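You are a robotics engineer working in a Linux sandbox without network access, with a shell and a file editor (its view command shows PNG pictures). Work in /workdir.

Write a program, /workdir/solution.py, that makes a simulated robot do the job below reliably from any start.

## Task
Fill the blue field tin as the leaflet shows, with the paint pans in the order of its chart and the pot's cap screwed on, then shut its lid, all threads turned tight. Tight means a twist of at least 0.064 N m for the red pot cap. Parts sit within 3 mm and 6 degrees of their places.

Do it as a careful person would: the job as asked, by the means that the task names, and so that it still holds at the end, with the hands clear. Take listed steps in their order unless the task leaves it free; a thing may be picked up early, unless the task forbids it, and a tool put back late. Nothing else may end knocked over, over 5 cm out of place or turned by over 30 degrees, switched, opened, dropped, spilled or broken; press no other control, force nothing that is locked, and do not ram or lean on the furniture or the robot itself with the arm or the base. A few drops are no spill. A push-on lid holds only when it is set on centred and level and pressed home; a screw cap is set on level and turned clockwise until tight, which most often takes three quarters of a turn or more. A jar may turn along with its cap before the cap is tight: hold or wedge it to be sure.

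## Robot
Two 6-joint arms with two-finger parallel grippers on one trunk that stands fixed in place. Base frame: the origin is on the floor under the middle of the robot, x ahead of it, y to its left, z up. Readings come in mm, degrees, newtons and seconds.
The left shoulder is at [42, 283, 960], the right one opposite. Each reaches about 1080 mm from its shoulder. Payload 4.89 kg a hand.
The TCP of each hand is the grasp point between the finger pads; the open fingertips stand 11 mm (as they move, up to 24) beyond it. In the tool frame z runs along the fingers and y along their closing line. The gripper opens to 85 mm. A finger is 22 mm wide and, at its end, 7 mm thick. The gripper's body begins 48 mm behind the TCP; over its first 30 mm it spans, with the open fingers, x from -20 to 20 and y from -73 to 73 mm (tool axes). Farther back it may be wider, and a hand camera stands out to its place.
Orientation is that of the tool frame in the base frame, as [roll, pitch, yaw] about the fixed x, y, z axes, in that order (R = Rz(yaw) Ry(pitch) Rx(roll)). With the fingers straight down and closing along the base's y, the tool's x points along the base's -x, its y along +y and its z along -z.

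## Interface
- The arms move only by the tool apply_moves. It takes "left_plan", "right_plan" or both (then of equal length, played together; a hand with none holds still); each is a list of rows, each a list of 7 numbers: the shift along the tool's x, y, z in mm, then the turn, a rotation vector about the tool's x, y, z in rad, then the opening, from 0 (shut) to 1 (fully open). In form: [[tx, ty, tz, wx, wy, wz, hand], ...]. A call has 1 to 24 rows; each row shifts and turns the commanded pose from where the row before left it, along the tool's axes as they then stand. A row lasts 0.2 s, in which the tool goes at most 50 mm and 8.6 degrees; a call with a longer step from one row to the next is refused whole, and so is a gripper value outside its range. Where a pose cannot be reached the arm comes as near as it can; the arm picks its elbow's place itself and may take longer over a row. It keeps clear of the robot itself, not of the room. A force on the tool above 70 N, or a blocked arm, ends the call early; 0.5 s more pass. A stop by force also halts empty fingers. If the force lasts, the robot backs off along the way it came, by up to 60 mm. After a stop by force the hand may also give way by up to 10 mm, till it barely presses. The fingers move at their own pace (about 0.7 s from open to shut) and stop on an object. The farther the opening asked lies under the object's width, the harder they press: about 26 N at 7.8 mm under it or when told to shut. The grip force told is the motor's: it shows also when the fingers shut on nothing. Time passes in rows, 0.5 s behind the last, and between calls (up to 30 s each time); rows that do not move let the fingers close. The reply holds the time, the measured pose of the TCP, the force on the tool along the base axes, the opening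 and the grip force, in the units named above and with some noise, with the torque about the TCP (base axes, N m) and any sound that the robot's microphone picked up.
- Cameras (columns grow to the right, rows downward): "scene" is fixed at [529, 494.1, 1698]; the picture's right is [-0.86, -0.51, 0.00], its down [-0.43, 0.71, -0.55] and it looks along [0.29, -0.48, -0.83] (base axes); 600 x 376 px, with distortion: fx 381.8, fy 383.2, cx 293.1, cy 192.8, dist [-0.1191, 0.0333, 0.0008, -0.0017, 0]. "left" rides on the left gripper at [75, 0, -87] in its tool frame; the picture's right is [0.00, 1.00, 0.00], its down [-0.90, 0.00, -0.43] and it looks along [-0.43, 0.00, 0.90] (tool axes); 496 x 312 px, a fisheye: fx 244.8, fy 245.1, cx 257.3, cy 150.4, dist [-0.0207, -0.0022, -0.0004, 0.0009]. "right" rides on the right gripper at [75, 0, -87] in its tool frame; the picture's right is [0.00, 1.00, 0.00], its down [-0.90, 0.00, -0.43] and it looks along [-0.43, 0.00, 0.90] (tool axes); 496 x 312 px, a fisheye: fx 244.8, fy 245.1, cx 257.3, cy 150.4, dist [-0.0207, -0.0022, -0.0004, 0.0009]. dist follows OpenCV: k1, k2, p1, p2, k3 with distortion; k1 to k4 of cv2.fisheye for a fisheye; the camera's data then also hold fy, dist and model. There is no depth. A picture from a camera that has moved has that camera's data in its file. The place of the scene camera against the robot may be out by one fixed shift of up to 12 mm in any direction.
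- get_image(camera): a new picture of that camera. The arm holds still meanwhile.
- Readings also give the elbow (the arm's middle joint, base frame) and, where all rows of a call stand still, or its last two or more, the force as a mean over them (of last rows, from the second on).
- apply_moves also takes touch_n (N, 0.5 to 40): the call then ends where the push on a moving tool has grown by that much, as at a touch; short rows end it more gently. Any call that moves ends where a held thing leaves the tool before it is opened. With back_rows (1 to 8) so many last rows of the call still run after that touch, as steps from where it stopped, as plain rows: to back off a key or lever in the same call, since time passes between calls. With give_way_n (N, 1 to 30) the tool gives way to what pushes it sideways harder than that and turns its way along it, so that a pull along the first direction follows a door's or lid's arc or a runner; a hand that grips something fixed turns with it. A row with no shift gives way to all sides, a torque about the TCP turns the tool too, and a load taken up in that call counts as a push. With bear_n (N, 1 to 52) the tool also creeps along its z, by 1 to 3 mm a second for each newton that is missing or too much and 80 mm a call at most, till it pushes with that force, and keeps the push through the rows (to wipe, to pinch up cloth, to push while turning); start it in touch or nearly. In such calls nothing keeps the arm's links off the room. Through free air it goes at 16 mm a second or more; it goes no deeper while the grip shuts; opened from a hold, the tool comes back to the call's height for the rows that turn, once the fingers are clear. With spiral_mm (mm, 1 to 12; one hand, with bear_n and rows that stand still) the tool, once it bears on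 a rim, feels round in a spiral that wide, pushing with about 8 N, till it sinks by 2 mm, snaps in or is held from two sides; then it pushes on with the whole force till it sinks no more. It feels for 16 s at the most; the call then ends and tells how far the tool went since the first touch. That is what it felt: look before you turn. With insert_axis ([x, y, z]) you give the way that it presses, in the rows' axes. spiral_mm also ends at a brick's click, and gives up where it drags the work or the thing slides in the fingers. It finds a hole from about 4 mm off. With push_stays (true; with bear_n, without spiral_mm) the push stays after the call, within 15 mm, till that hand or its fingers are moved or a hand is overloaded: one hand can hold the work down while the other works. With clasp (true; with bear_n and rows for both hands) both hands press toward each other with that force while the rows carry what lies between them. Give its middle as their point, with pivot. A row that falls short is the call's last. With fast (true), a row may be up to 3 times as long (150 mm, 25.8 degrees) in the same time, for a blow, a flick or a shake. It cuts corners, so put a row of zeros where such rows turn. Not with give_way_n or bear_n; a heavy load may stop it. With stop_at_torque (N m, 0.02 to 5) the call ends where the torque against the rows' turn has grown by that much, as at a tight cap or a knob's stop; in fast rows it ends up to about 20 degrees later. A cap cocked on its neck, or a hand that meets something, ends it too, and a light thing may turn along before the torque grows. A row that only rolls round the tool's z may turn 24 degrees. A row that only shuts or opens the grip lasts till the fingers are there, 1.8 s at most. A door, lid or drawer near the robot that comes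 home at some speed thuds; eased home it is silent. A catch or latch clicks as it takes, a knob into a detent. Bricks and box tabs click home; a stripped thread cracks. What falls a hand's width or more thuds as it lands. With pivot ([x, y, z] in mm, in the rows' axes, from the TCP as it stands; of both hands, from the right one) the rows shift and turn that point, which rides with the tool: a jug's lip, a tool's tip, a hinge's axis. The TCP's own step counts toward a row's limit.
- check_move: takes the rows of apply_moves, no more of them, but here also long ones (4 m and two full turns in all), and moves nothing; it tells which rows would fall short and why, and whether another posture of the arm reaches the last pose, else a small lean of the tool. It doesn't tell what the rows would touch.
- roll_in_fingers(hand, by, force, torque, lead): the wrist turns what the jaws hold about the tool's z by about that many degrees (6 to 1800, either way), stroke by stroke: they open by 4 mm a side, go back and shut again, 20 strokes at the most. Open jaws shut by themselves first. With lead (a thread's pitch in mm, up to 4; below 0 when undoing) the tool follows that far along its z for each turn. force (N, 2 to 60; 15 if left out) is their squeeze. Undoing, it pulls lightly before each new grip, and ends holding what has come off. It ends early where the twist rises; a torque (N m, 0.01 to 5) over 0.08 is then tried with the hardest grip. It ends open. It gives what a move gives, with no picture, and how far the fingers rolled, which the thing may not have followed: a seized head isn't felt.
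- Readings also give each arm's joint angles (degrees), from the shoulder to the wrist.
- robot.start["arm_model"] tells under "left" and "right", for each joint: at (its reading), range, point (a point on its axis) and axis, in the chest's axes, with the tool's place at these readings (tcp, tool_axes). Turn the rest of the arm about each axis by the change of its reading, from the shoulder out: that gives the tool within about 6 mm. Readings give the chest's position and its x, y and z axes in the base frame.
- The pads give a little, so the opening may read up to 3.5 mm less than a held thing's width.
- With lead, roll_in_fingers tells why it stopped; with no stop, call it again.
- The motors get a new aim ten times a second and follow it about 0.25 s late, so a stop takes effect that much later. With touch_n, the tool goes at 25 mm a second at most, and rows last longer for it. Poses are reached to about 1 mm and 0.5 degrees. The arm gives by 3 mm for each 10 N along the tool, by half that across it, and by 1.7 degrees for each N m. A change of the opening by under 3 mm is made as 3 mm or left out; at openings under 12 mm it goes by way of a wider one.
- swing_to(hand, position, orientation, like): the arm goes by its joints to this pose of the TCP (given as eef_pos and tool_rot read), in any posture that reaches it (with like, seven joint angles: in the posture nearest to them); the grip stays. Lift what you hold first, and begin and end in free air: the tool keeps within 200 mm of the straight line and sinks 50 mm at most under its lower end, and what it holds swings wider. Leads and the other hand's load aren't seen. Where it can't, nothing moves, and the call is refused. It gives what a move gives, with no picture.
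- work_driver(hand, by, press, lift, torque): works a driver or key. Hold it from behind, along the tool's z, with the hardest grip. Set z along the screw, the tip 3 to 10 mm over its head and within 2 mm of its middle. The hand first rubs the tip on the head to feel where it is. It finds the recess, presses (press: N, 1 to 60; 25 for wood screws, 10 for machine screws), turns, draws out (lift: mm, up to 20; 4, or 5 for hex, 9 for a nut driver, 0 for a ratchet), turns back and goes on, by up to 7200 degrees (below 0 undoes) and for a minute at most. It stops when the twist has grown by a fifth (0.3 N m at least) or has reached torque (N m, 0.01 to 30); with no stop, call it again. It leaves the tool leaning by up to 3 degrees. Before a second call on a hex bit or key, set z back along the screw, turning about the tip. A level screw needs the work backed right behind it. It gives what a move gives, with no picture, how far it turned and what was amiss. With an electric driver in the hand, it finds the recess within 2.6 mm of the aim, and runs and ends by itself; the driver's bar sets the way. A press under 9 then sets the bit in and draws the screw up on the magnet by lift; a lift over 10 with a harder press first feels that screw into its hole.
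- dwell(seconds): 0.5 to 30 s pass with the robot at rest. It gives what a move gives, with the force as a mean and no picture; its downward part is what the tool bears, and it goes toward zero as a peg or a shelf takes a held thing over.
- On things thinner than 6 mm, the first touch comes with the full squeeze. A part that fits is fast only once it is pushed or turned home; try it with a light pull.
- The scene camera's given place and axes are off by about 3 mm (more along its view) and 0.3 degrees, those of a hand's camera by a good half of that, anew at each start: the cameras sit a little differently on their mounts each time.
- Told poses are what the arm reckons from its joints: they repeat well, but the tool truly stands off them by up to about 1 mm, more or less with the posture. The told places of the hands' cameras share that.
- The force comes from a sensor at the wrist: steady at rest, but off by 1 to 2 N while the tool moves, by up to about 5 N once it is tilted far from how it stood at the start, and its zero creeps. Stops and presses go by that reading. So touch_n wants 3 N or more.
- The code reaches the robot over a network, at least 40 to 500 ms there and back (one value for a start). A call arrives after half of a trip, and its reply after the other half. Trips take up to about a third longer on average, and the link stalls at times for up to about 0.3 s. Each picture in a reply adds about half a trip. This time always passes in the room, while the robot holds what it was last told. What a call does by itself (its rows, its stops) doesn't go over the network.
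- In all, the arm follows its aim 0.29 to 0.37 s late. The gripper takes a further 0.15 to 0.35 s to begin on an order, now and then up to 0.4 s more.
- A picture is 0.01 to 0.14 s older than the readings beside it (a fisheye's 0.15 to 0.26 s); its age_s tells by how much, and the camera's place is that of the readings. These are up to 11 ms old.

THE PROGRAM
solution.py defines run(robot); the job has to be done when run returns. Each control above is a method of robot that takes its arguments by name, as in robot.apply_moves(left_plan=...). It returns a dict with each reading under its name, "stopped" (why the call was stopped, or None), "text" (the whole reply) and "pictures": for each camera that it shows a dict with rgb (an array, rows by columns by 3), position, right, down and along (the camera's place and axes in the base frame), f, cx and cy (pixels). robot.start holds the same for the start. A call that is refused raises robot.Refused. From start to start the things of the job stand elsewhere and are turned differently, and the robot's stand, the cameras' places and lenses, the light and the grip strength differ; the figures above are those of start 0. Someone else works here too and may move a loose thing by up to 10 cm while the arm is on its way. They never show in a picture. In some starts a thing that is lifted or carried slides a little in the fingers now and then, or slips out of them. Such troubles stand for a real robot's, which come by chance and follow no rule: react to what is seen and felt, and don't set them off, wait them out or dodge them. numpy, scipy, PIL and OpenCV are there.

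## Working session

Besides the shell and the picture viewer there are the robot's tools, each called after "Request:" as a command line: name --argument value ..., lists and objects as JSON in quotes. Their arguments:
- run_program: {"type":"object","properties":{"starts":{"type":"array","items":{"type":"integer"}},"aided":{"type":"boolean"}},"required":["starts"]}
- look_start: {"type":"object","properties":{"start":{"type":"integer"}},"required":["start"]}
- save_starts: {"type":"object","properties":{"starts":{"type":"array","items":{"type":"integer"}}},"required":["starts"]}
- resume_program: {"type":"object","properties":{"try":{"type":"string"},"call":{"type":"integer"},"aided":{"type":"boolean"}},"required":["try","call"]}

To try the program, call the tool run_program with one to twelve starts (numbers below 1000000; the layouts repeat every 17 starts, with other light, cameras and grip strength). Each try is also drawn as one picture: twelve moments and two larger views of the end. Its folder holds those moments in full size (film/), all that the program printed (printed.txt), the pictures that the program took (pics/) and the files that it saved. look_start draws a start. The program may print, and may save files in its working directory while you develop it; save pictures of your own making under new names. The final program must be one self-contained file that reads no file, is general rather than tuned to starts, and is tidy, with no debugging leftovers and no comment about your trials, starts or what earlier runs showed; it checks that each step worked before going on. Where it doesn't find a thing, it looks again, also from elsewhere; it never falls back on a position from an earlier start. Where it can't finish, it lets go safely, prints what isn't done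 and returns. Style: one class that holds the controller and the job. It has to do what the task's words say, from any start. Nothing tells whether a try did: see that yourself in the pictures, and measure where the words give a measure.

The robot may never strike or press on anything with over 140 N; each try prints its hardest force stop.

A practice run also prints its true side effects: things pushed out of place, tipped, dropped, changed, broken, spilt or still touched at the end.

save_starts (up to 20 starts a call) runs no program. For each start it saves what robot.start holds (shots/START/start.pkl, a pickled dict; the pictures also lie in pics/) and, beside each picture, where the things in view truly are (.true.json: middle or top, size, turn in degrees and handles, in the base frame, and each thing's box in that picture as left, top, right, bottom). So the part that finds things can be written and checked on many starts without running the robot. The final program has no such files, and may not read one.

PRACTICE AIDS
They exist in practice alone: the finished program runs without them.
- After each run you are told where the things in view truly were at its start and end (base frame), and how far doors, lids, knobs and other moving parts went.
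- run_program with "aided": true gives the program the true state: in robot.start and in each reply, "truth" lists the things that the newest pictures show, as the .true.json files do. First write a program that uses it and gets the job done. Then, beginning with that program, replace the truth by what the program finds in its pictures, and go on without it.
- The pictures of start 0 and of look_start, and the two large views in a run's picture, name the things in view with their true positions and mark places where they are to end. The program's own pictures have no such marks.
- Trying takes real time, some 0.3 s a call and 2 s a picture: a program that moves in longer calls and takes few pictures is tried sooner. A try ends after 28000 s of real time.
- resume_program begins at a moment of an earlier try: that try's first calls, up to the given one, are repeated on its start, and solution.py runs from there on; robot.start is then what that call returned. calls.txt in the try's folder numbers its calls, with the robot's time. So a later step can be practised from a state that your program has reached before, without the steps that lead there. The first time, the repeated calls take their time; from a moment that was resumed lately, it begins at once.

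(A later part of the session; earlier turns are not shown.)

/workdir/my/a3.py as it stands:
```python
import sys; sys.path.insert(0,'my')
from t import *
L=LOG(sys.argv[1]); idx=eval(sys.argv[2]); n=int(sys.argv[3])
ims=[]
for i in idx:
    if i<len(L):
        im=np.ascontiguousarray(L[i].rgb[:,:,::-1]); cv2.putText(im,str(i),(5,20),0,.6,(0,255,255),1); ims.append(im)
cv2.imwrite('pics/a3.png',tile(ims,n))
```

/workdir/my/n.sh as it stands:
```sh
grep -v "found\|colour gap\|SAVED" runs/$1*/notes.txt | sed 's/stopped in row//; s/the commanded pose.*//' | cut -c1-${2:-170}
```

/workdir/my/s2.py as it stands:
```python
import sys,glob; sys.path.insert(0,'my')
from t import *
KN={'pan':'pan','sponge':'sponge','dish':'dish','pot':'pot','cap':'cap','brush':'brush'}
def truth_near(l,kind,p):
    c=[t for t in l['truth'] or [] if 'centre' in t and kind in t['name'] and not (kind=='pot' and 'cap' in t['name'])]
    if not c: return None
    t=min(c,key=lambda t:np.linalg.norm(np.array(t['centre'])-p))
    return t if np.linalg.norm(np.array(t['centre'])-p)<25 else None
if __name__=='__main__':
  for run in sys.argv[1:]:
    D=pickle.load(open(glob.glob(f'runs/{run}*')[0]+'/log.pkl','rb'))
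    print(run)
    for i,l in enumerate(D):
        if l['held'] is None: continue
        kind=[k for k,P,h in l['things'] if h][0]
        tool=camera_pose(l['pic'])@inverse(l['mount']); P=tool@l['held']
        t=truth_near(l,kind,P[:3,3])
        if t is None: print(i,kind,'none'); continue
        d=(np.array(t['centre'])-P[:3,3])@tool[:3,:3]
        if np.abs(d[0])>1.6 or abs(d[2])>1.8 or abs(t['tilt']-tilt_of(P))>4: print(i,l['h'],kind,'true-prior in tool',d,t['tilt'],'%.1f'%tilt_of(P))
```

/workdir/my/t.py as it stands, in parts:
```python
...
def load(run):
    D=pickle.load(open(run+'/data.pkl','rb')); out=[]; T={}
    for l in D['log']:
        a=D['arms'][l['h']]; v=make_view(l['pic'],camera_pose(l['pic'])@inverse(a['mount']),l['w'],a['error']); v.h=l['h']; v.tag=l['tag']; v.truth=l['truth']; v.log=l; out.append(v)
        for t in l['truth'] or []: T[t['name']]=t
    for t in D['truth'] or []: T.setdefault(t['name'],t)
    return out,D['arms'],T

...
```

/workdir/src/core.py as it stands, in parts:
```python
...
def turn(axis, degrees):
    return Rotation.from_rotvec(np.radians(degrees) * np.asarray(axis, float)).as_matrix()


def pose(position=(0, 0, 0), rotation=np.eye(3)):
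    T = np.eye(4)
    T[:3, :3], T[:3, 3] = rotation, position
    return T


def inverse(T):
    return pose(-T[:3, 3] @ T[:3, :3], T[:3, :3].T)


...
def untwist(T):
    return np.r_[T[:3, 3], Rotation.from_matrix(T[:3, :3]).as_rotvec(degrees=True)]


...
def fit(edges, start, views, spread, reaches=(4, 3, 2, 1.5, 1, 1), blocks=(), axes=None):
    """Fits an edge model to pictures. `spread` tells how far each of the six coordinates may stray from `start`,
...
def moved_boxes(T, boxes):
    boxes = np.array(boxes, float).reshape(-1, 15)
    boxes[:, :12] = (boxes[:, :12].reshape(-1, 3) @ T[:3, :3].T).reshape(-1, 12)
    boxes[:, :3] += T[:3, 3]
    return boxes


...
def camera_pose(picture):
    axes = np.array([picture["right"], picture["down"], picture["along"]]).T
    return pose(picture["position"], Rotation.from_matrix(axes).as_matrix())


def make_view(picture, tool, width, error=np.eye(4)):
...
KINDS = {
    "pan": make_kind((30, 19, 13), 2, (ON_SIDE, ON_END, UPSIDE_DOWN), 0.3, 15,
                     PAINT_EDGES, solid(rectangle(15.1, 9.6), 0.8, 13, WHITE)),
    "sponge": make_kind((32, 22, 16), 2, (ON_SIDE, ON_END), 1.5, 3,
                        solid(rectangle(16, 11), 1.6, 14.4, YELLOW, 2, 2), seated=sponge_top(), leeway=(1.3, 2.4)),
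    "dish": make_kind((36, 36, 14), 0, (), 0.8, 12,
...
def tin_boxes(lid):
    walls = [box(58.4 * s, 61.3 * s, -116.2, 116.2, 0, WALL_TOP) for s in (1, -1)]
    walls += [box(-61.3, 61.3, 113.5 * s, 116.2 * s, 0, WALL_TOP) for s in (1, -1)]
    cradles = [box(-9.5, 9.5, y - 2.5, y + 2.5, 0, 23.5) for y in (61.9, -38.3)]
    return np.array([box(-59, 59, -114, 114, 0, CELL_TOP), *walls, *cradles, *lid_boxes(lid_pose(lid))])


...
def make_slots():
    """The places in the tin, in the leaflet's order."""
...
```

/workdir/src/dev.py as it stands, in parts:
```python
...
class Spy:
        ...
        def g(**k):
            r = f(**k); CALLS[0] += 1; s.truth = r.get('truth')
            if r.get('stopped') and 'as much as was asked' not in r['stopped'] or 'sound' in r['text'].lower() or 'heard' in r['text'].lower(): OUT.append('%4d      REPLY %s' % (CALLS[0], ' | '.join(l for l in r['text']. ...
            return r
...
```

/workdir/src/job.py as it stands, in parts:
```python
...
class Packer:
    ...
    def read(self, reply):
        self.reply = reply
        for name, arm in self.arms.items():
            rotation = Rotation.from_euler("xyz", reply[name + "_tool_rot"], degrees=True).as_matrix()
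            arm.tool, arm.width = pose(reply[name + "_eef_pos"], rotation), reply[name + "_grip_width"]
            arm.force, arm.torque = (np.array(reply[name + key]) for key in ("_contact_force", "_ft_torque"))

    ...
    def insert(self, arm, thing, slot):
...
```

```bash
cd /workdir && sh my/n.sh 027_start63 190 | awk '$1>=330 && $1<=470'; echo; sh my/n.sh 027_start64 190 | awk '$1>=385 && $1<=480'; echo;  sh my/n.sh 027_start70 190 | awk '$1>=325 && $1<=455'
```

```text
 333   568 p72  pressed [ 1.6 -7.3  4.2] [  2.2 -10.1   3.7] [-4.2  9.8 12. ] [ 1. -3.  9.] 90.21
 336   570 p73  held 0.63 [ 0.1 -0.  -0.2 -0.   0.1  0. ]
 336   570 p73  tin 0.88 [ 0.5 -3.9  0.2]
 338   574 p73  felt [-0.1 -4.3 -2.6] [0.4 0.8 0.8]
 342   580 p73  pressed [ 0.1 -0.2  4.4] [ 1.3 -6.7  3.9] [-0.3  4.9 12.8] [-20.  10.  -5.] 90.50
 349   589 p73  pressed [ 0.4 -5.1  4.2] [ 1.2 -8.5  4.1] [-4.3  8.3 11.3] [ -1. -10.  16.] 90.50
 352   592 p73  felt [ 0.1 -1.7 -2.1] [0.  4.1 0.6]
 357   600 p73  pressed [ 1.3 -7.9  4.5] [  1.8 -10.6   4.1] [-2.8  9.1 10.2] [-5. -8.  8.] 90.50
 363   609 p75  tin 0.71 [-0.3 -2.5  0.3]
 363   609 p75  check paint pan 11 0.41 [ 2.4  2.5  3.4 -2.1 -1.8 -1.9]
 363   609 p75  SETBACK the paint pan 11 is not to be seen in its place
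 369   622 p77  tin 0.73 [ 0.3  1.7 -0.3]
 369   622 p77  new spot (([-23.7, -37.4,  16. ]), 37.65626907348633, 34.40052032470703)
 374   632 p79  inside 0.86 142.48 [-25.2 -31.4  15.1  -0.9   0.5   0.1] 1.10
 378   670 p81  close look 0.87  1.63 [ 0.  -0.2 -0.1  0.1  0.8 -0.4]
 378   670 p81  PLAN paint pan 11 right False 4.97  [-0.9  1.4  0.  -0.1] [ 0. -0.  0.  0.] 27.00 [ 0.  0. 24.]
 380   681 p82  close look 0.87  0.99 [-0.   0.1 -0.1  0.4 -0.5 -0. ]
 382   684 p82  felt [-0.2  0.1 -4.1] [-0.5  0.7  1. ]
 386   689 p82  gripped 19.20 22.00 [-0.7  0.6  0.5  0.3  0.3  0.4]
 388   690 p83  held 0.89 [-0.1  0.2 -0.2 -0.  -1.8  0.4]
 402   710 p86  PLAN paint pan 11 right True 0.89 flat [ -0.    0.    0.  -88.1] [ -0.   -0.    0.  -89.8] 44.00 [ 0.   0.  23.3]
 404   716 p87  close look 0.90 flat 0.00 [-0.1  0.4 -0.  -0.   0.  -1.8]
 409   722 p87  gripped 30.00 22.30 [ 0.5  0.4 -0.5 -0.1  0.1  0.2]
 411   724 p88  held 0.71 [-0.6 -0.  -0.2 -0.  -1.6  0.1]
 414   731 p89  held 0.54 [ 1.4  0.   0.1  0.  -0.9 -0.1]
 414   731 p89  tin 0.69 [-0.4 -0.2  0. ]
 418   738 p89  pressed [-0.1  0.2  4.5] [-0.   0.2  1.9] [-4.  -3.  15.4] [ 8. 17.  5.] 90.31
 425   747 p89  pressed [-0.8  0.1  4.8] [-0.6 -0.3  2. ] [-1.1 -0.5 14.8] [10.  4.  2.] 90.31
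 432   756 p89  pressed [ 0.1 -2.6  4.8] [-0.  -2.5  1.8] [-2.8  0.2 16.7] [13. 12.  4.] 90.31
 435   759 p90  held 0.90 [-0.6  0.   0.2 -0.  -1.5  0.2]
 435   759 p90  tin 0.69 [ 0.3 -1.9  0.2]
 437   762 p90  felt [-0.1  0.2 -4.7] [0.  0.7 0.7]
 441   768 p90  pressed [-0.1  0.1  2.2] [ 0.  -0.2  1.7] [-1.9 -0.7 14.3] [23. 16. -3.] 90.65
 448   778 p90  pressed [ 1.4 -2.2  4.7] [ 1.6 -3.   3.7] [-5.1 -3.3 13.3] [1. 0. 4.] 90.65
 455   788 p90  pressed [ 0.9 -3.   0.9] [ 1.3 -3.1  0.6] [-1.1 -0.4 13.8] [-3.  1.  0.] 90.65
 461   795 p92  tin 0.73 [ 1.4 -2.7  0.6]
 461   795 p92  check paint pan 11 0.85 [-0.  -0.2  0.4 -0.9  0.7 -0.2]
 461   795 p92  PLAN paint pan 12 left True 3.82 flat [  0.    0.   -0.  -73.5] [ -0.  -0.   0. -89.] 44.00 [10.   0.  23.3]
 464   804 p93  close look 0.89 flat 0.00 [-0.3 -0.1  0.  -0.  -0.  -0.3]
 469   811 p93  gripped 30.00 21.90 [ 0.2  0.7 -0.3 -0.2  0.1 -0.1]

 386   717 p82  held 0.76 [ 0.1  0.  -0.1  0.  -1.8 -0. ]
 386   717 p82  tin 0.72 [-0.1 -0.2 -0. ]
 391   727 p82  pressed [-0.1  0.9  2.1] [0.4 0.6 0.1] [-4.1 -2.4 15.6] [ 7. 15.  2.] 89.57
 397   735 p84  tin 0.78 [0.1 0.3 0. ]
 397   735 p84  check paint pan 11 0.89 [ 0.2 -0.4  0.7 -1.3  0.2 -0.1]
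 397   735 p84  PLAN paint pan 12 left True 20.64 flat [ 6.  -8.   0.  36.5] [10.  -0.   0.  89.8] 38.00 [-8.1  0.  25.3]
 400   744 p85  close look 0.94 flat 0.01 [-0.4 -1.6 -0.  -0.   0.  -0.2]
 402   748 p85  felt [ 1.3  1.2 -5.7] [-0.2 -0.3  0.8]
 404   751 p85  gripped 30.10 22.70 [0.5 0.1 0.  0.1 0.  0.2]
 406   753 p86  held 0.89 [-0.5 -0.  -0.1 -0.1 -0.4  0.3]
 407      REPLY left joints allow a turn about the tool's z of: [270.0, -70.0] |  6 (left hand): the held thing left the tool; 
 407   755 p86  SETBACK the left hand did not get through:  6 (left hand): the held thing left the tool; 
 413   768 p88  tin 0.75 [0.1 0.2 0. ]
 413   768 p88  new spot (([40., 97., 16.]), 44.000030517578125, 37.999996185302734)
 418   780 p90  inside 0.86 117.73 [ 32.2 107.2  18.6  27.5  20.6 -69.8] 32.17
 423   824 p92  close look 0.86  31.46 [ 1.   0.9  0.7 -0.4 -0.6 -0.2]
 423   824 p92  PLAN paint pan 12 left False 7.64  [  2.7  -8.2   0.  -74.5] [ 0.  0. -0.  0.] 33.00 [-0.1  0.  24. ]
 425   856 p93  close look 0.86  30.96 [-0.   0.1  0.1  0.3 -0.6 -0.1]
 429   862 p93  gripped 19.30 22.80 [-0.2 -0.2  0.3  0.1  0.   0. ]
 431   864 p94  held 0.73 [-0.   0.  -0.   0.   0.3 -0. ]
 443   884 p97  PLAN paint pan 12 left True 3.90 flat [ 0.  0. -0. 90.] [-0.   0.   0.  89.9] 44.00 [-10.    0.   23.3]
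 445   899 p98  close look 0.74 flat 0.00 [ 0.3  0.8 -0.  -0.  -0.  -0.1]
 450   906 p98  gripped 30.10 23.70 [ 0.5 -0.3  0.9  0.1  0.1  0.3]
 452   908 p99  held 0.48 [-2.  -0.  -0.1  0.1 -0.8 -0.3]
 454   912 p100 held 0.47 [ 0.  -0.  -0.   0.  -0.5 -0.1]
 454   912 p100 tin 0.82 [ 1.7 -0.8 -0.1]
 460   922 p100 pressed [0.3 0.6 3.9] [0.5 0.5 3.5] [-3.7  2.3 13.4] [24.  9.  0.] 89.34
 467   933 p100 pressed [-0.2  1.   2.7] [-0.1  1.   2.3] [-3.8  2.5 12.5] [16.  3.  0.] 89.34
 474   944 p100 pressed [-0.3  1.1  2.4] [-0.5  1.1 -0.6] [-1.6  3.6 13.7] [12.  7.  8.] 89.34
 480   952 p102 tin 0.80 [ 0.7 -0.9  0.2]
 480   952 p102 check paint pan 12 0.91 [ 0.1 -0.1  0.5  0.5  0.5 -0. ]
 480   952 p102 PLAN sponge left True 0.53 flat [  0.    0.   -0.  -14.8] [-0.   0.   0.  89.9] 46.00 [ 0.   0.  21.9]

 326   582 p77  pressed [ 0.1 -0.7  1.1] [ 0.3 -1.2 -0.3] [-2.4 -0.2 16.2] [16. 10.  5.] 90.47
 332   590 p79  tin 0.80 [-0.1  0.2 -0. ]
 332   590 p79  check paint pan 12 0.91 [ 0.2 -0.3  0.5  1.5  0.7 -0. ]
 332   590 p79  PLAN sponge left True 6.74 flat [  0.    0.   -0.  -27.9] [ 0.  -0.   0.  89.6] 46.00 [-4.   0.  23.9]
 334   596 p80  close look 0.92 flat 0.00 [-0.4 -0.1 -0.  -0.  -0.  -0.5]
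 336   600 p80  felt [-0.4  0.8 -2.7] [-0.4  0.1 -0.1]
 340   605 p80  gripped 28.50 6.00 [ 0.1 -0.3 -1.   0.1  0.4  0.2]
 342   607 p81  held 0.87 [-0.9 -0.  -0.2 -0.  -1.1  0. ]
 344   612 p82  held 0.98 [-0.1 -0.  -0.1 -0.  -0.4  0.1]
 344   612 p82  tin 0.86 [-0.5 -0.6 -0. ]
 350   622 p82  pressed [-0.2 -0.9  3.1] [-0.2 -1.1  0.3] [-0.1 -2.   4.4] [ -7. -11.   2.] 89.77
 356   633 p84  tin 0.86 [0.  0.4 0.1]
 356   633 p84  check sponge 0.94 [-0.5 -0.  -0.4 -4.1 -0.2  0.1]
 360   644 p86  close look 0.97  3.17 [-0.1 -0.   0.6  0.9  0.1 -0.4]
 360   644 p86  PLAN sponge left True 9.61  [-3.2 -0.1  0.  89.5] [ 0.  -0.   0.  89.7] 36.00 [ 0.   0.  21.9]
 362   651 p87  close look 0.93  2.01 [0.  0.  0.1 1.2 0.3 0.1]
 367   659 p87  gripped 28.50 5.80 [-0.5  0.2 -0.2  0.5 -0.1 -0.2]
 369   661 p88  held 0.93 [ 1.8 -0.  -0.1  0.  -0.5 -0.2]
 371   662 p89  held 0.93 [ 0.1 -0.  -0.1 -0.  -0.4 -0. ]
 371   662 p89  tin 0.87 [-0.1 -0.4 -0.1]
 377   672 p89  pressed [ 0.  -0.1  4. ] [ 0.  -0.2  3.9] [-1.1  0.6  3.6] [ 1. -1.  0.] 89.41
 384   682 p89  pressed [-0.4  0.4  3.9] [-0.3  0.4  3.9] [-1.4  0.5  3.6] [ 3. -2.  4.] 89.41
 391   692 p89  pressed [-1.2  0.4  4.2] [-1.1  0.4  4.1] [-1.1  0.5  3.4] [ 5.  7. -1.] 89.41
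 394   695 p90  held 0.94 [ 0.1 -0.1 -0.1 -0.  -0.3 -0. ]
 394   695 p90  tin 0.87 [ 0.  -0.1  0. ]
 399   704 p90  pressed [-0.4 -0.2  4.1] [-0.4 -0.2  4. ] [-1.2  0.6  3.7] [ 2. -1.  2.] 89.40
 406   713 p90  pressed [-1.6  0.7  4.4] [-1.6  0.6  4.3] [-1.3  0.4  3.9] [ 5. -6.  1.] 89.40
 413   723 p90  pressed [-1.5  0.7  4.2] [-1.5  0.7  4.1] [ 0.9 -1.7  3.2] [-2.  3.  1.] 89.40
 419   735 p92  tin 0.86 [ 0.4  0.6 -0. ]
 419   735 p92  check sponge 0.92 [-1.  -0.1 -0.6 -3.9 -0.1  0. ]
 423   746 p94  close look 0.96  3.50 [-0.  -0.1  0.5  0.4 -0.  -0.3]
 423   746 p94  PLAN sponge left True 10.93  [-3.5 -0.1  0.  89.3] [ 0.  -0.   0.  89.6] 36.00 [ 0.   0.  21.9]
 425   753 p95  close look 0.93  2.96 [-0.   0.1  0.2  0.6  0.9  0.1]
 430   761 p95  gripped 28.50 7.00 [ 0.5 -0.2 -0.1 -0.1 -0.2 -0.2]
 432   763 p96  held 0.91 [ 1.9  0.  -0.1 -0.  -0.7  0.1]
 434   764 p97  held 0.92 [ 0.1 -0.  -0.2 -0.  -0.7  0.1]
 434   764 p97  tin 0.88 [-0.4 -0.3 -0.1]
 438   772 p97  pressed [ 0.7 -0.8  2.1] [ 0.6 -0.8  1.9] [ 0.6 -1.3  1.2] [-12.  -1.   1.] 89.67
 445   782 p97  pressed [ 1.5 -1.  -0.2] [ 1.7 -1.1 -0.3] [-0.3 -0.1  3.6] [6. 4. 0.] 89.67
 451   794 p99  tin 0.86 [0.4 0.6 0.1]
 451   794 p99  check sponge 0.94 [ 0.  -0.  -0.6 -0.7  0.1  0.2]
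 451   794 p99  PLAN dish left True 3.46 flat [-0.  -0.   0.  -2.5] [ 0.  -0.   0.  89.6] 50.00 [ 0.   0.  22.2]
 453   799 p100 close look 0.92 flat 0.00 [-0.2 -0.  -0.  -0.   0.  -0.6]
```

```bash
cd /workdir && sh my/n.sh 027_start63 190 | awk '$1>=296 && $1<=336'; python my/a3.py 027_start63 '[70,71,72,73,74,75,76,88,89]' 3; grep -h "PLAN.*True" runs/027_*/notes.txt | python -c "
import sys,re
for l in sys.stdin:
    a=re.findall(r'\[([^\]]*)\]',l); g=[float(x) for x in a[1].split()]
    if abs(g[0])+abs(g[1])>5: print(l.strip()[:170])
"
```

```text
 297   504 p69  tin 0.73 [ 0.  -0.2 -0.2]
 297   504 p69  check paint pan 10 0.83 [ 0.1 -1.   1.5 -2.6  0.9  0.5]
 297   504 p69  PLAN paint pan 11 left True 23.62 flat [   4.   -49.8    0.  -175.4] [-50.    0.1   0.   89.9] 38.00 [-9.8  0.  25.4]
 301   517 p70  close look 0.90 flat 0.00 [-1.7 -0.4  0.4 -0.  -0.   0.1]
 303   520 p70  felt [-3.4  0.1 -7.2] [ 1.3 -0.9 -1.7]
 307   525 p70  gripped 30.00 22.40 [ 0.2 -0.1 -0.3  0.2 -0.1 -0.3]
 309   526 p71  held 0.92 [-0.8 -0.  -0.3 -0.   0.4  0.2]
 313   540 p72  held 0.63 [ 0.  -0.  -0.2 -0.  -0.1  0.1]
 313   540 p72  tin 0.88 [ 0.5 -2.1  0. ]
 319   549 p72  pressed [ 0.6 -0.2  4.1] [ 1.7 -5.8  4. ] [-4.5  5.6 12.5] [-12.   6.   7.] 90.21
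 326   559 p72  pressed [ 1.  -3.7  4.3] [ 1.6 -8.1  3.9] [-3.7  7.1 11.4] [-10.   4.  -1.] 90.21
 333   568 p72  pressed [ 1.6 -7.3  4.2] [  2.2 -10.1   3.7] [-4.2  9.8 12. ] [ 1. -3.  9.] 90.21
 336   570 p73  held 0.63 [ 0.1 -0.  -0.2 -0.   0.1  0. ]
 336   570 p73  tin 0.88 [ 0.5 -3.9  0.2]
129   234 p34  PLAN paint pan 3 right True 5.12 flat [ -5.5  -8.3   0.  -33.5] [10.  -0.   0.  89.8] 44.00 [-0.1  0.  25.3]
86   176 p26  PLAN paint pan 1 right True 12.32  [ 0.4  0.4 -0.  89.7] [-10.    0.1   0.   89.4] 38.00 [-9.9  0.  23.3]
517  1082 p121 PLAN paint pan 8 right True 6.43 flat [ -8.3  -5.6   0.  -56.2] [10.  -0.1  0.  89.2] 44.00 [ 3.9  0.  25.3]
541  1127 p126 PLAN paint pan 9 left True 12.51 flat [-16.2  25.3   0.   32.7] [-30.    0.3   0.   89.4] 44.00 [-7.9  0.  25.3]
573  1178 p131 PLAN paint pan 10 right True 9.72 flat [ 19.2   5.6  -0.  -73.9] [ 20.   -0.3   0.  -90.9] 44.00 [-9.9  0.  23.3]
598  1221 p136 PLAN paint pan 11 right True 13.24 flat [ 15.1 -13.2   0.   48.9] [20.  -0.3  0.  89.2] 44.00 [ 3.9  0.  25.3]
630  1277 p141 PLAN paint pan 12 left True 11.25 flat [-0.5 10.   0.   2.8] [-10.    0.1   0.   89.6] 44.00 [ 8.1  0.  25.3]
100   178 p29  PLAN paint pan 3 right True 4.96 flat [  0.4 -10.    0.    2.6] [10. -0.  0. 90.] 44.00 [-0.1  0.  25.3]
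297   504 p69  PLAN paint pan 11 left True 23.62 flat [   4.   -49.8    0.  -175.4] [-50.    0.1   0.   89.9] 38.00 [-9.8  0.  25.4]
541   930 p109 PLAN dish right True 11.50  [  3.3   1.1  -0.  -59.1] [ 10.    0.2  -0.  -88.6] 50.00 [ 0.1  0.  24.2]
397   735 p84  PLAN paint pan 12 left True 20.64 flat [ 6.  -8.   0.  36.5] [10.  -0.   0.  89.8] 38.00 [-8.1  0.  25.3]
534  1049 p112 PLAN pot right True 11.89 flat [  8.2   5.7  -0.  124.6] [-10.  -0.   0. -90.] 46.00 [-9.  0. 20.]
255   461 p57  PLAN paint pan 8 right True 12.94 flat [ 22.8  19.5  -0.  -49.6] [-30.   -0.2   0.   90.3] 44.00 [-7.9  0.  25.3]
53    98 p19  PLAN paint pan 1 right True 9.46 flat [-8.4  5.4  0.  57.1] [ 10.    0.   -0.  -89.9] 44.00 [-9.9  0.  23.3]
417   692 p96  PLAN cap right True 4.64 flat [ 4.7 -8.8  0.  27.9] [  0.  -10.    0.    0.1] 42.00 [-0.3  0.  23.8]
102   181 p31  PLAN paint pan 3 right True 9.56  [ 17.6   1.4  -0.  -87.8] [-20.    0.    0.  -90.1] 44.00 [ 9.9 -0.  23.3]
354   599 p87  PLAN sponge left True 8.98  [  2.4   0.9  -0.  -50.1] [ 20.   -0.1   0.  -90.2] 46.00 [-3.5 -0.  24. ]
427   708 p104 PLAN pot right True 6.84 flat [ 9.2 -3.9  0.  66.8] [-10.   -0.    0.  -90.1] 46.00 [-1.  0. 20.]
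```

View /workdir/pics/a3.png

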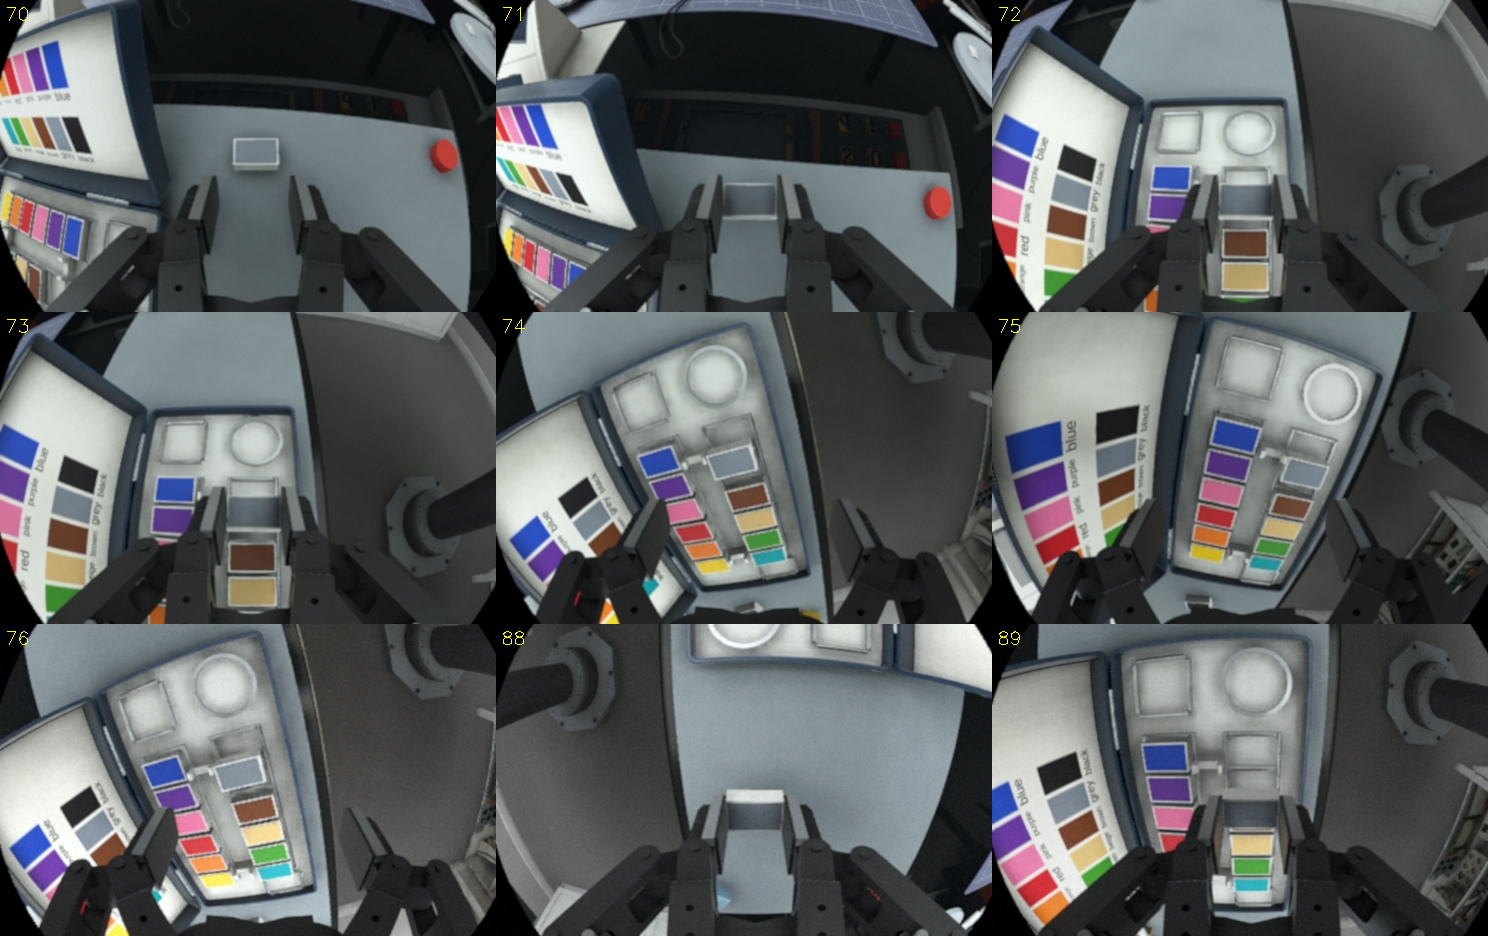

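```bash
cd /workdir && cat > my/s6.py <<'EOF'
import sys,glob; sys.path.insert(0,'my')
from t import *
for run in sorted(glob.glob('runs/027_*')):
    D=pickle.load(open(run+'/log.pkl','rb'))
    notes=open(run+'/notes.txt').read().split('\n')
    for n in notes:
        if 'check sponge' in n or 'check dish' in n:
            i=int(n.split()[2][1:]); l=D[i]; kind=n.split()[4]
            t=[t for t in l['truth'] if kind in t['name']]; tin=[t for t in l['truth'] if 'tin' in t['name'] and 'centre' in t]
            if t: print(run[9:],' '.join(n.split()[2:]),'| true',t[0]['centre'][2],t[0]['tilt'])
EOF
python my/s6.py; python my/s2.py 027_start70 027_start67 | grep -v none
```

```text
start56 p89 check sponge 0.98 [-0.1 0. -0.1 -0.1 0.1 0.1] | true 770.0 0
start56 p94 check dish 0.84 [-0.7 -0.1 0.5 -0.2 -0.5 0. ] | true 769.0 0
start56 p109 check sponge 0.93 [-0. 0. -0. -0.5 0.4 -0.1] | true 770.0 0
start56 p109 check dish 0.84 [-0.6 -0.3 0.2 -0.5 0.1 -0. ] | true 769.0 0
start61 p89 check sponge 0.93 [-0.8 0.5 -0.4 -0.9 0.5 0.1] | true 770.0 0
start61 p94 check dish 0.85 [-0.9 1.1 2.7 5.6 6.8 -0. ] | true 771.0 9
start61 p101 check dish 0.89 [-0.4 -0.5 -0.5 -0.5 -2. -0. ] | true 769.0 0
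start61 p118 check sponge 0.92 [-0.8 0.3 0.5 0.1 0.6 0. ] | true 770.0 0
start61 p118 check dish 0.87 [-0.4 -0.6 0.1 -0.6 -0.4 0. ] | true 769.0 0
start63 p102 check sponge 0.90 [ 0.4 0.2 -0.3 0.2 -1. -0.2] | true 770.0 0
start63 p107 check dish 0.87 [-0.6 0.6 2.2 4.6 2.2 -0. ] | true 771.0 7
start63 p114 check dish 0.85 [-0.3 -0.5 0.2 -0.6 -2. 0. ] | true 769.0 0
start63 p129 check sponge 0.91 [ 0.1 0.5 0.3 -0.2 -0.8 -0. ] | true 770.0 0
start63 p129 check dish 0.83 [-0.4 -0.7 0.4 -1.3 -0.5 0. ] | true 769.0 0
start64 p107 check sponge 0.98 [-0.1 0.3 -0.5 0.5 -0.4 0.1] | true 770.0 0
start64 p112 check dish 0.83 [-0.7 -0. 0.2 -0.6 -1.1 0. ] | true 769.0 0
start64 p127 check sponge 0.92 [-0.3 0.2 -0.1 -0.3 -0.1 -0.1] | true 770.0 0
start64 p127 check dish 0.87 [-0.8 0.1 0.2 0.1 -0.2 -0. ] | true 769.0 0
start65 p87 check sponge 0.87 [ 0.6 0. -0.2 -0. -1. 0.5] | true 770.0 0
start65 p92 check dish 0.78 [-0.3 0.3 -0.1 0.4 -1.8 -0. ] | true 769.0 0
start65 p107 check sponge 0.90 [ 0.5 0.2 0.5 -0.9 -0.2 0.4] | true 770.0 0
start65 p107 check dish 0.88 [-0.5 0.2 0.1 -0.4 0.1 0. ] | true 769.0 0
start66 p86 check sponge 0.92 [-0. -0.3 -0.1 0.9 -0.8 0. ] | true 770.0 0
start66 p91 check dish 0.72 [-0.6 0.1 0.2 -0.1 -2. 0. ] | true 769.0 0
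start66 p106 check sponge 0.92 [ 0.1 -0.5 0.2 -0.6 0.2 -0.1] | true 770.0 0
start66 p106 check dish 0.83 [-0.4 0.1 0. -0.5 -1. 0. ] | true 769.0 0
start67 p92 check sponge 0.93 [ 0.4 -0.1 0.8 -4.4 -0.6 0.2] | true 771.0 6
start67 p99 check sponge 0.93 [ 0.2 -0. -0.1 0. -0.4 0.6] | true 770.0 0
start67 p104 check dish 0.86 [ 0.5 -0.4 0.8 0.1 1.5 -0. ] | true 769.0 0
start67 p119 check sponge 0.94 [ 0.3 -0. -0.2 -0.2 -0.2 0.7] | true 770.0 0
start67 p119 check dish 0.89 [ 0.5 -0.3 0.1 0.2 0.3 -0. ] | true 769.0 0
start69 p89 check sponge 0.96 [ 0.1 -0.1 0. -1. -0.2 -0. ] | true 770.0 0
start69 p94 check dish 0.85 [-1. 0.3 0.9 -0.4 -1.6 -0. ] | true 769.0 0
start69 p109 check sponge 0.92 [ 0.3 -0.5 0.4 0.7 0.4 0.2] | true 770.0 0
start69 p109 check dish 0.86 [-1.1 0.3 0.5 -0.3 -0.5 -0. ] | true 769.0 0
start70 p84 check sponge 0.94 [-0.5 -0. -0.4 -4.1 -0.2 0.1] | true 770.0 0
start70 p92 check sponge 0.92 [-1. -0.1 -0.6 -3.9 -0.1 0. ] | true 770.0 0
start70 p99 check sponge 0.94 [ 0. -0. -0.6 -0.7 0.1 0.2] | true 770.0 0
start70 p104 check dish 0.84 [ 0.9 -0.2 -0.2 0. 1.4 0. ] | true 769.0 0
start70 p119 check sponge 0.85 [-0.1 -0.1 0.2 0.9 0.5 -0. ] | true 770.0 0
start70 p119 check dish 0.81 [ 0.8 0.1 -0.1 0.5 0.3 -0. ] | true 769.0 0
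027_start70
27 left pan true-prior in tool [1.61 1.06 0.2 ] 1 0.5
36 left pan true-prior in tool [-2.39  1.01 -0.79] 0 0.2
37 left pan true-prior in tool [1.99 0.83 0.22] 1 0.2
51 left pan true-prior in tool [-2.66  2.43 -0.18] 0 0.4
61 left pan true-prior in tool [-1.71  0.85 -0.94] 0 0.4
76 left pan true-prior in tool [-2.33  0.92 -0.56] 0 0.2
81 left sponge true-prior in tool [-2.06  0.63 -0.04] 0 0.4
88 left sponge true-prior in tool [ 3.15  0.65 -0.3 ] 2 1.9
90 left sponge true-prior in tool [1.68 0.39 0.28] 1 0.0
96 left sponge true-prior in tool [ 3.08  0.24 -0.25] 3 2.7
027_start67
67 left pan true-prior in tool [ 2.15 -0.04  0.04] 0 0.2
89 left sponge true-prior in tool [-1.01  0.43  0.14] 27 18.1
```

```bash
cd /workdir && cat > my/s7.py <<'EOF'
import sys,glob; sys.path.insert(0,'my')
from t import *
rows=[]
for run in sorted(glob.glob('runs/02[1-9]_*')):
    try: D=pickle.load(open(run+'/log.pkl','rb'))
    except Exception: continue
    for n in open(run+'/notes.txt').read().split('\n'):
        if 'check sponge' in n:
            i=int(n.split()[2][1:])
            if i+1>=len(D): continue
            l=D[i]; t=[t for t in l['truth'] or [] if 'sponge' in t['name']]
            if not t: continue
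            views=[make_view(m['pic'],camera_pose(m['pic'])@inverse(m['mount']),m['w'],m['error']) for m in D[i-1:i+1]]
            tin=D[i+1]['tin']
            if D[i+1]['h']!=l['h']: tin=tin.copy(); tin[2,3]=l['tin'][2,3]
            goal=tin@make_slots()[12].pose
            blocks=np.vstack([moved_boxes(tin,tin_boxes(118))]+[moved_boxes(P,KINDS[k].box) for k,P,h in l['things'] if k!='sponge'])
            found=None
            for start in [goal] + [goal @ pose(2 * Z, turn(axis, 12)) for axis in (X, -X, Y, -Y)]:
                other = fit(KINDS['sponge'].seated, start, views, [2, 2, 2, 6, 6, 4], (4, 3, 2, 1.5, 1, 1), blocks)
                if found is None or other.support > found.support + 0.1: found = other
            off=untwist(inverse(goal)@found.pose)
            rise=off[2]+np.radians(abs(off[3]))*11+np.radians(abs(off[4]))*16
            rows.append((rise,run[5:],i,found.support,off,t[0]['centre'][2],t[0]['tilt']))
for r in sorted(rows,key=lambda r:r[0]):
    if r[0]>0.45 or r[-1]>1: print('%.2f'%r[0],*r[1:3],'%.2f'%r[3],*r[4:])
print(len(rows))
EOF
python my/s7.py
```

```text
0.46 021_start44 135 0.95 [ 0.02  0.16  0.29 -0.24  0.44  0.02] 770.0 0
0.47 026_start51 113 0.96 [-0.89 -0.19 -0.16 -1.63  1.13  0.05] 770.0 0
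0.47 027_start70 84 0.94 [-0.48 -0.06 -0.38 -4.3  -0.1   0.12] 770.0 0
0.52 026_start55 110 0.94 [ 0.03 -0.05 -0.24 -3.66  0.2   0.02] 770.0 0
0.55 021_start35 205 0.94 [ 0.2   0.2   0.29 -0.12  0.85  0.07] 770.0 0
0.56 021_start36 204 0.88 [0.27 0.16 0.25 0.11 1.03 0.04] 770.0 0
0.57 026_start57 142 0.87 [-0.72  0.32  0.09  0.18  1.59 -0.31] 770.0 0
0.57 026_start60 109 0.97 [ 0.1  -0.49  0.19 -1.31 -0.45  0.06] 770.0 0
0.59 021_start36 174 0.88 [ 0.23  0.1   0.15  0.4   1.28 -0.14] 770.0 0
0.59 021_start35 144 0.92 [ 0.15  0.22  0.35 -0.38  0.59  0.19] 770.0 0
0.60 021_start35 189 0.87 [ 0.22  0.01  0.09  0.99  1.14 -0.04] 770.0 0
0.63 021_start36 124 0.85 [0.02 0.23 0.11 0.88 1.25 0.17] 770.0 0
0.63 024_start59 120 0.92 [-0.83  0.3   0.15 -1.06  1.01 -0.  ] 770.0 0
0.64 021_start36 211 0.88 [ 0.11 -0.22  0.19  0.78  1.07 -0.02] 770.0 0
0.68 021_start36 146 0.89 [ 0.11 -0.08  0.22  0.73  1.14  0.18] 770.0 0
0.69 021_start44 142 0.92 [-0.09  0.28  0.34  0.46  0.93 -0.5 ] 770.0 0
0.69 021_start36 196 0.90 [ 0.23 -0.13  0.15  0.95  1.3   0.06] 770.0 0
0.70 027_start64 127 0.92 [ 0.06 -0.84  0.39  0.25 -0.93 -0.88] 770.0 0
0.72 021_start35 196 0.95 [ 0.28 -0.2   0.57  0.31 -0.3   0.32] 770.0 0
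0.74 021_start36 153 0.89 [ 0.05  0.31  0.35  0.66  0.96 -0.39] 770.0 0
0.76 021_start35 182 0.95 [ 0.24 -0.4   0.7   0.24  0.02  0.16] 770.0 0
0.78 021_start35 174 0.94 [ 0.19 -0.18  0.57  0.84  0.18 -0.11] 770.0 0
0.78 021_start36 116 0.89 [ 0.02 -0.01  0.38  0.47  1.12  0.12] 770.0 0
0.79 027_start66 106 0.91 [0.28 0.04 0.54 0.61 0.45 0.44] 770.0 0
0.85 027_start69 109 0.91 [-0.05 -0.73  0.61  0.78  0.33  0.25] 770.0 0
0.89 021_start36 167 0.85 [0.22 0.25 0.36 0.65 1.45 0.18] 770.0 0
0.89 027_start63 129 0.92 [-0.05 -0.73  0.56  0.39  0.93  0.22] 770.0 0
0.90 021_start35 159 0.96 [ 0.19 -0.14  0.76  0.67 -0.03  0.17] 770.0 0
0.92 021_start36 183 0.91 [ 0.16 -0.29  0.61  0.85  0.53  0.2 ] 770.0 0
0.95 021_start35 167 0.94 [ 0.18 -0.21  0.56  0.61  0.96  0.08] 770.0 0
0.99 021_start36 160 0.91 [0.17 0.14 0.52 1.26 0.81 0.08] 770.0 0
0.99 021_start35 151 0.95 [ 0.19 -0.23  0.61  0.87  0.76  0.01] 770.0 0
1.00 027_start61 118 0.95 [-0.66  0.15  0.77  0.28  0.62  0.11] 770.0 0
1.05 027_start70 119 0.91 [ 0.14 -0.55  0.8   0.84 -0.32 -0.57] 770.0 0
1.21 021_start35 121 0.93 [ 0.03 -0.15  0.84  0.19  1.2  -0.45] 770.0 0
1.31 021_start35 114 0.89 [ 0.22 -0.18  0.95  0.25  1.1   0.06] 770.0 0
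1.37 021_start39 129 0.83 [-1.22 -0.08  0.62  2.34  1.11  0.64] 771.0 6
1.49 021_start36 138 0.91 [0.09 0.06 0.77 1.43 1.58 0.22] 770.0 0
1.69 027_start67 92 0.92 [-0.43  0.04  0.74  4.18  0.54  0.07] 771.0 6
1.76 026_start60 85 0.91 [-0.04  0.1   0.54  4.67  1.18 -0.  ] 771.0 6
2.00 021_start35 128 0.87 [ 0.2  -0.15  1.31 -2.24  0.91 -0.2 ] 771.0 7
4.96 021_start35 136 0.94 [  0.13  -1.23   2.15 -13.     1.13   0.06] 772.0 12
5.42 021_start36 131 0.92 [ -0.02  -2.66   2.4  -14.52   0.83   0.17] 772.0 15
5.45 026_start57 135 0.90 [ -1.    -2.43   2.27 -14.77   1.24  -0.44] 772.0 15
78
```

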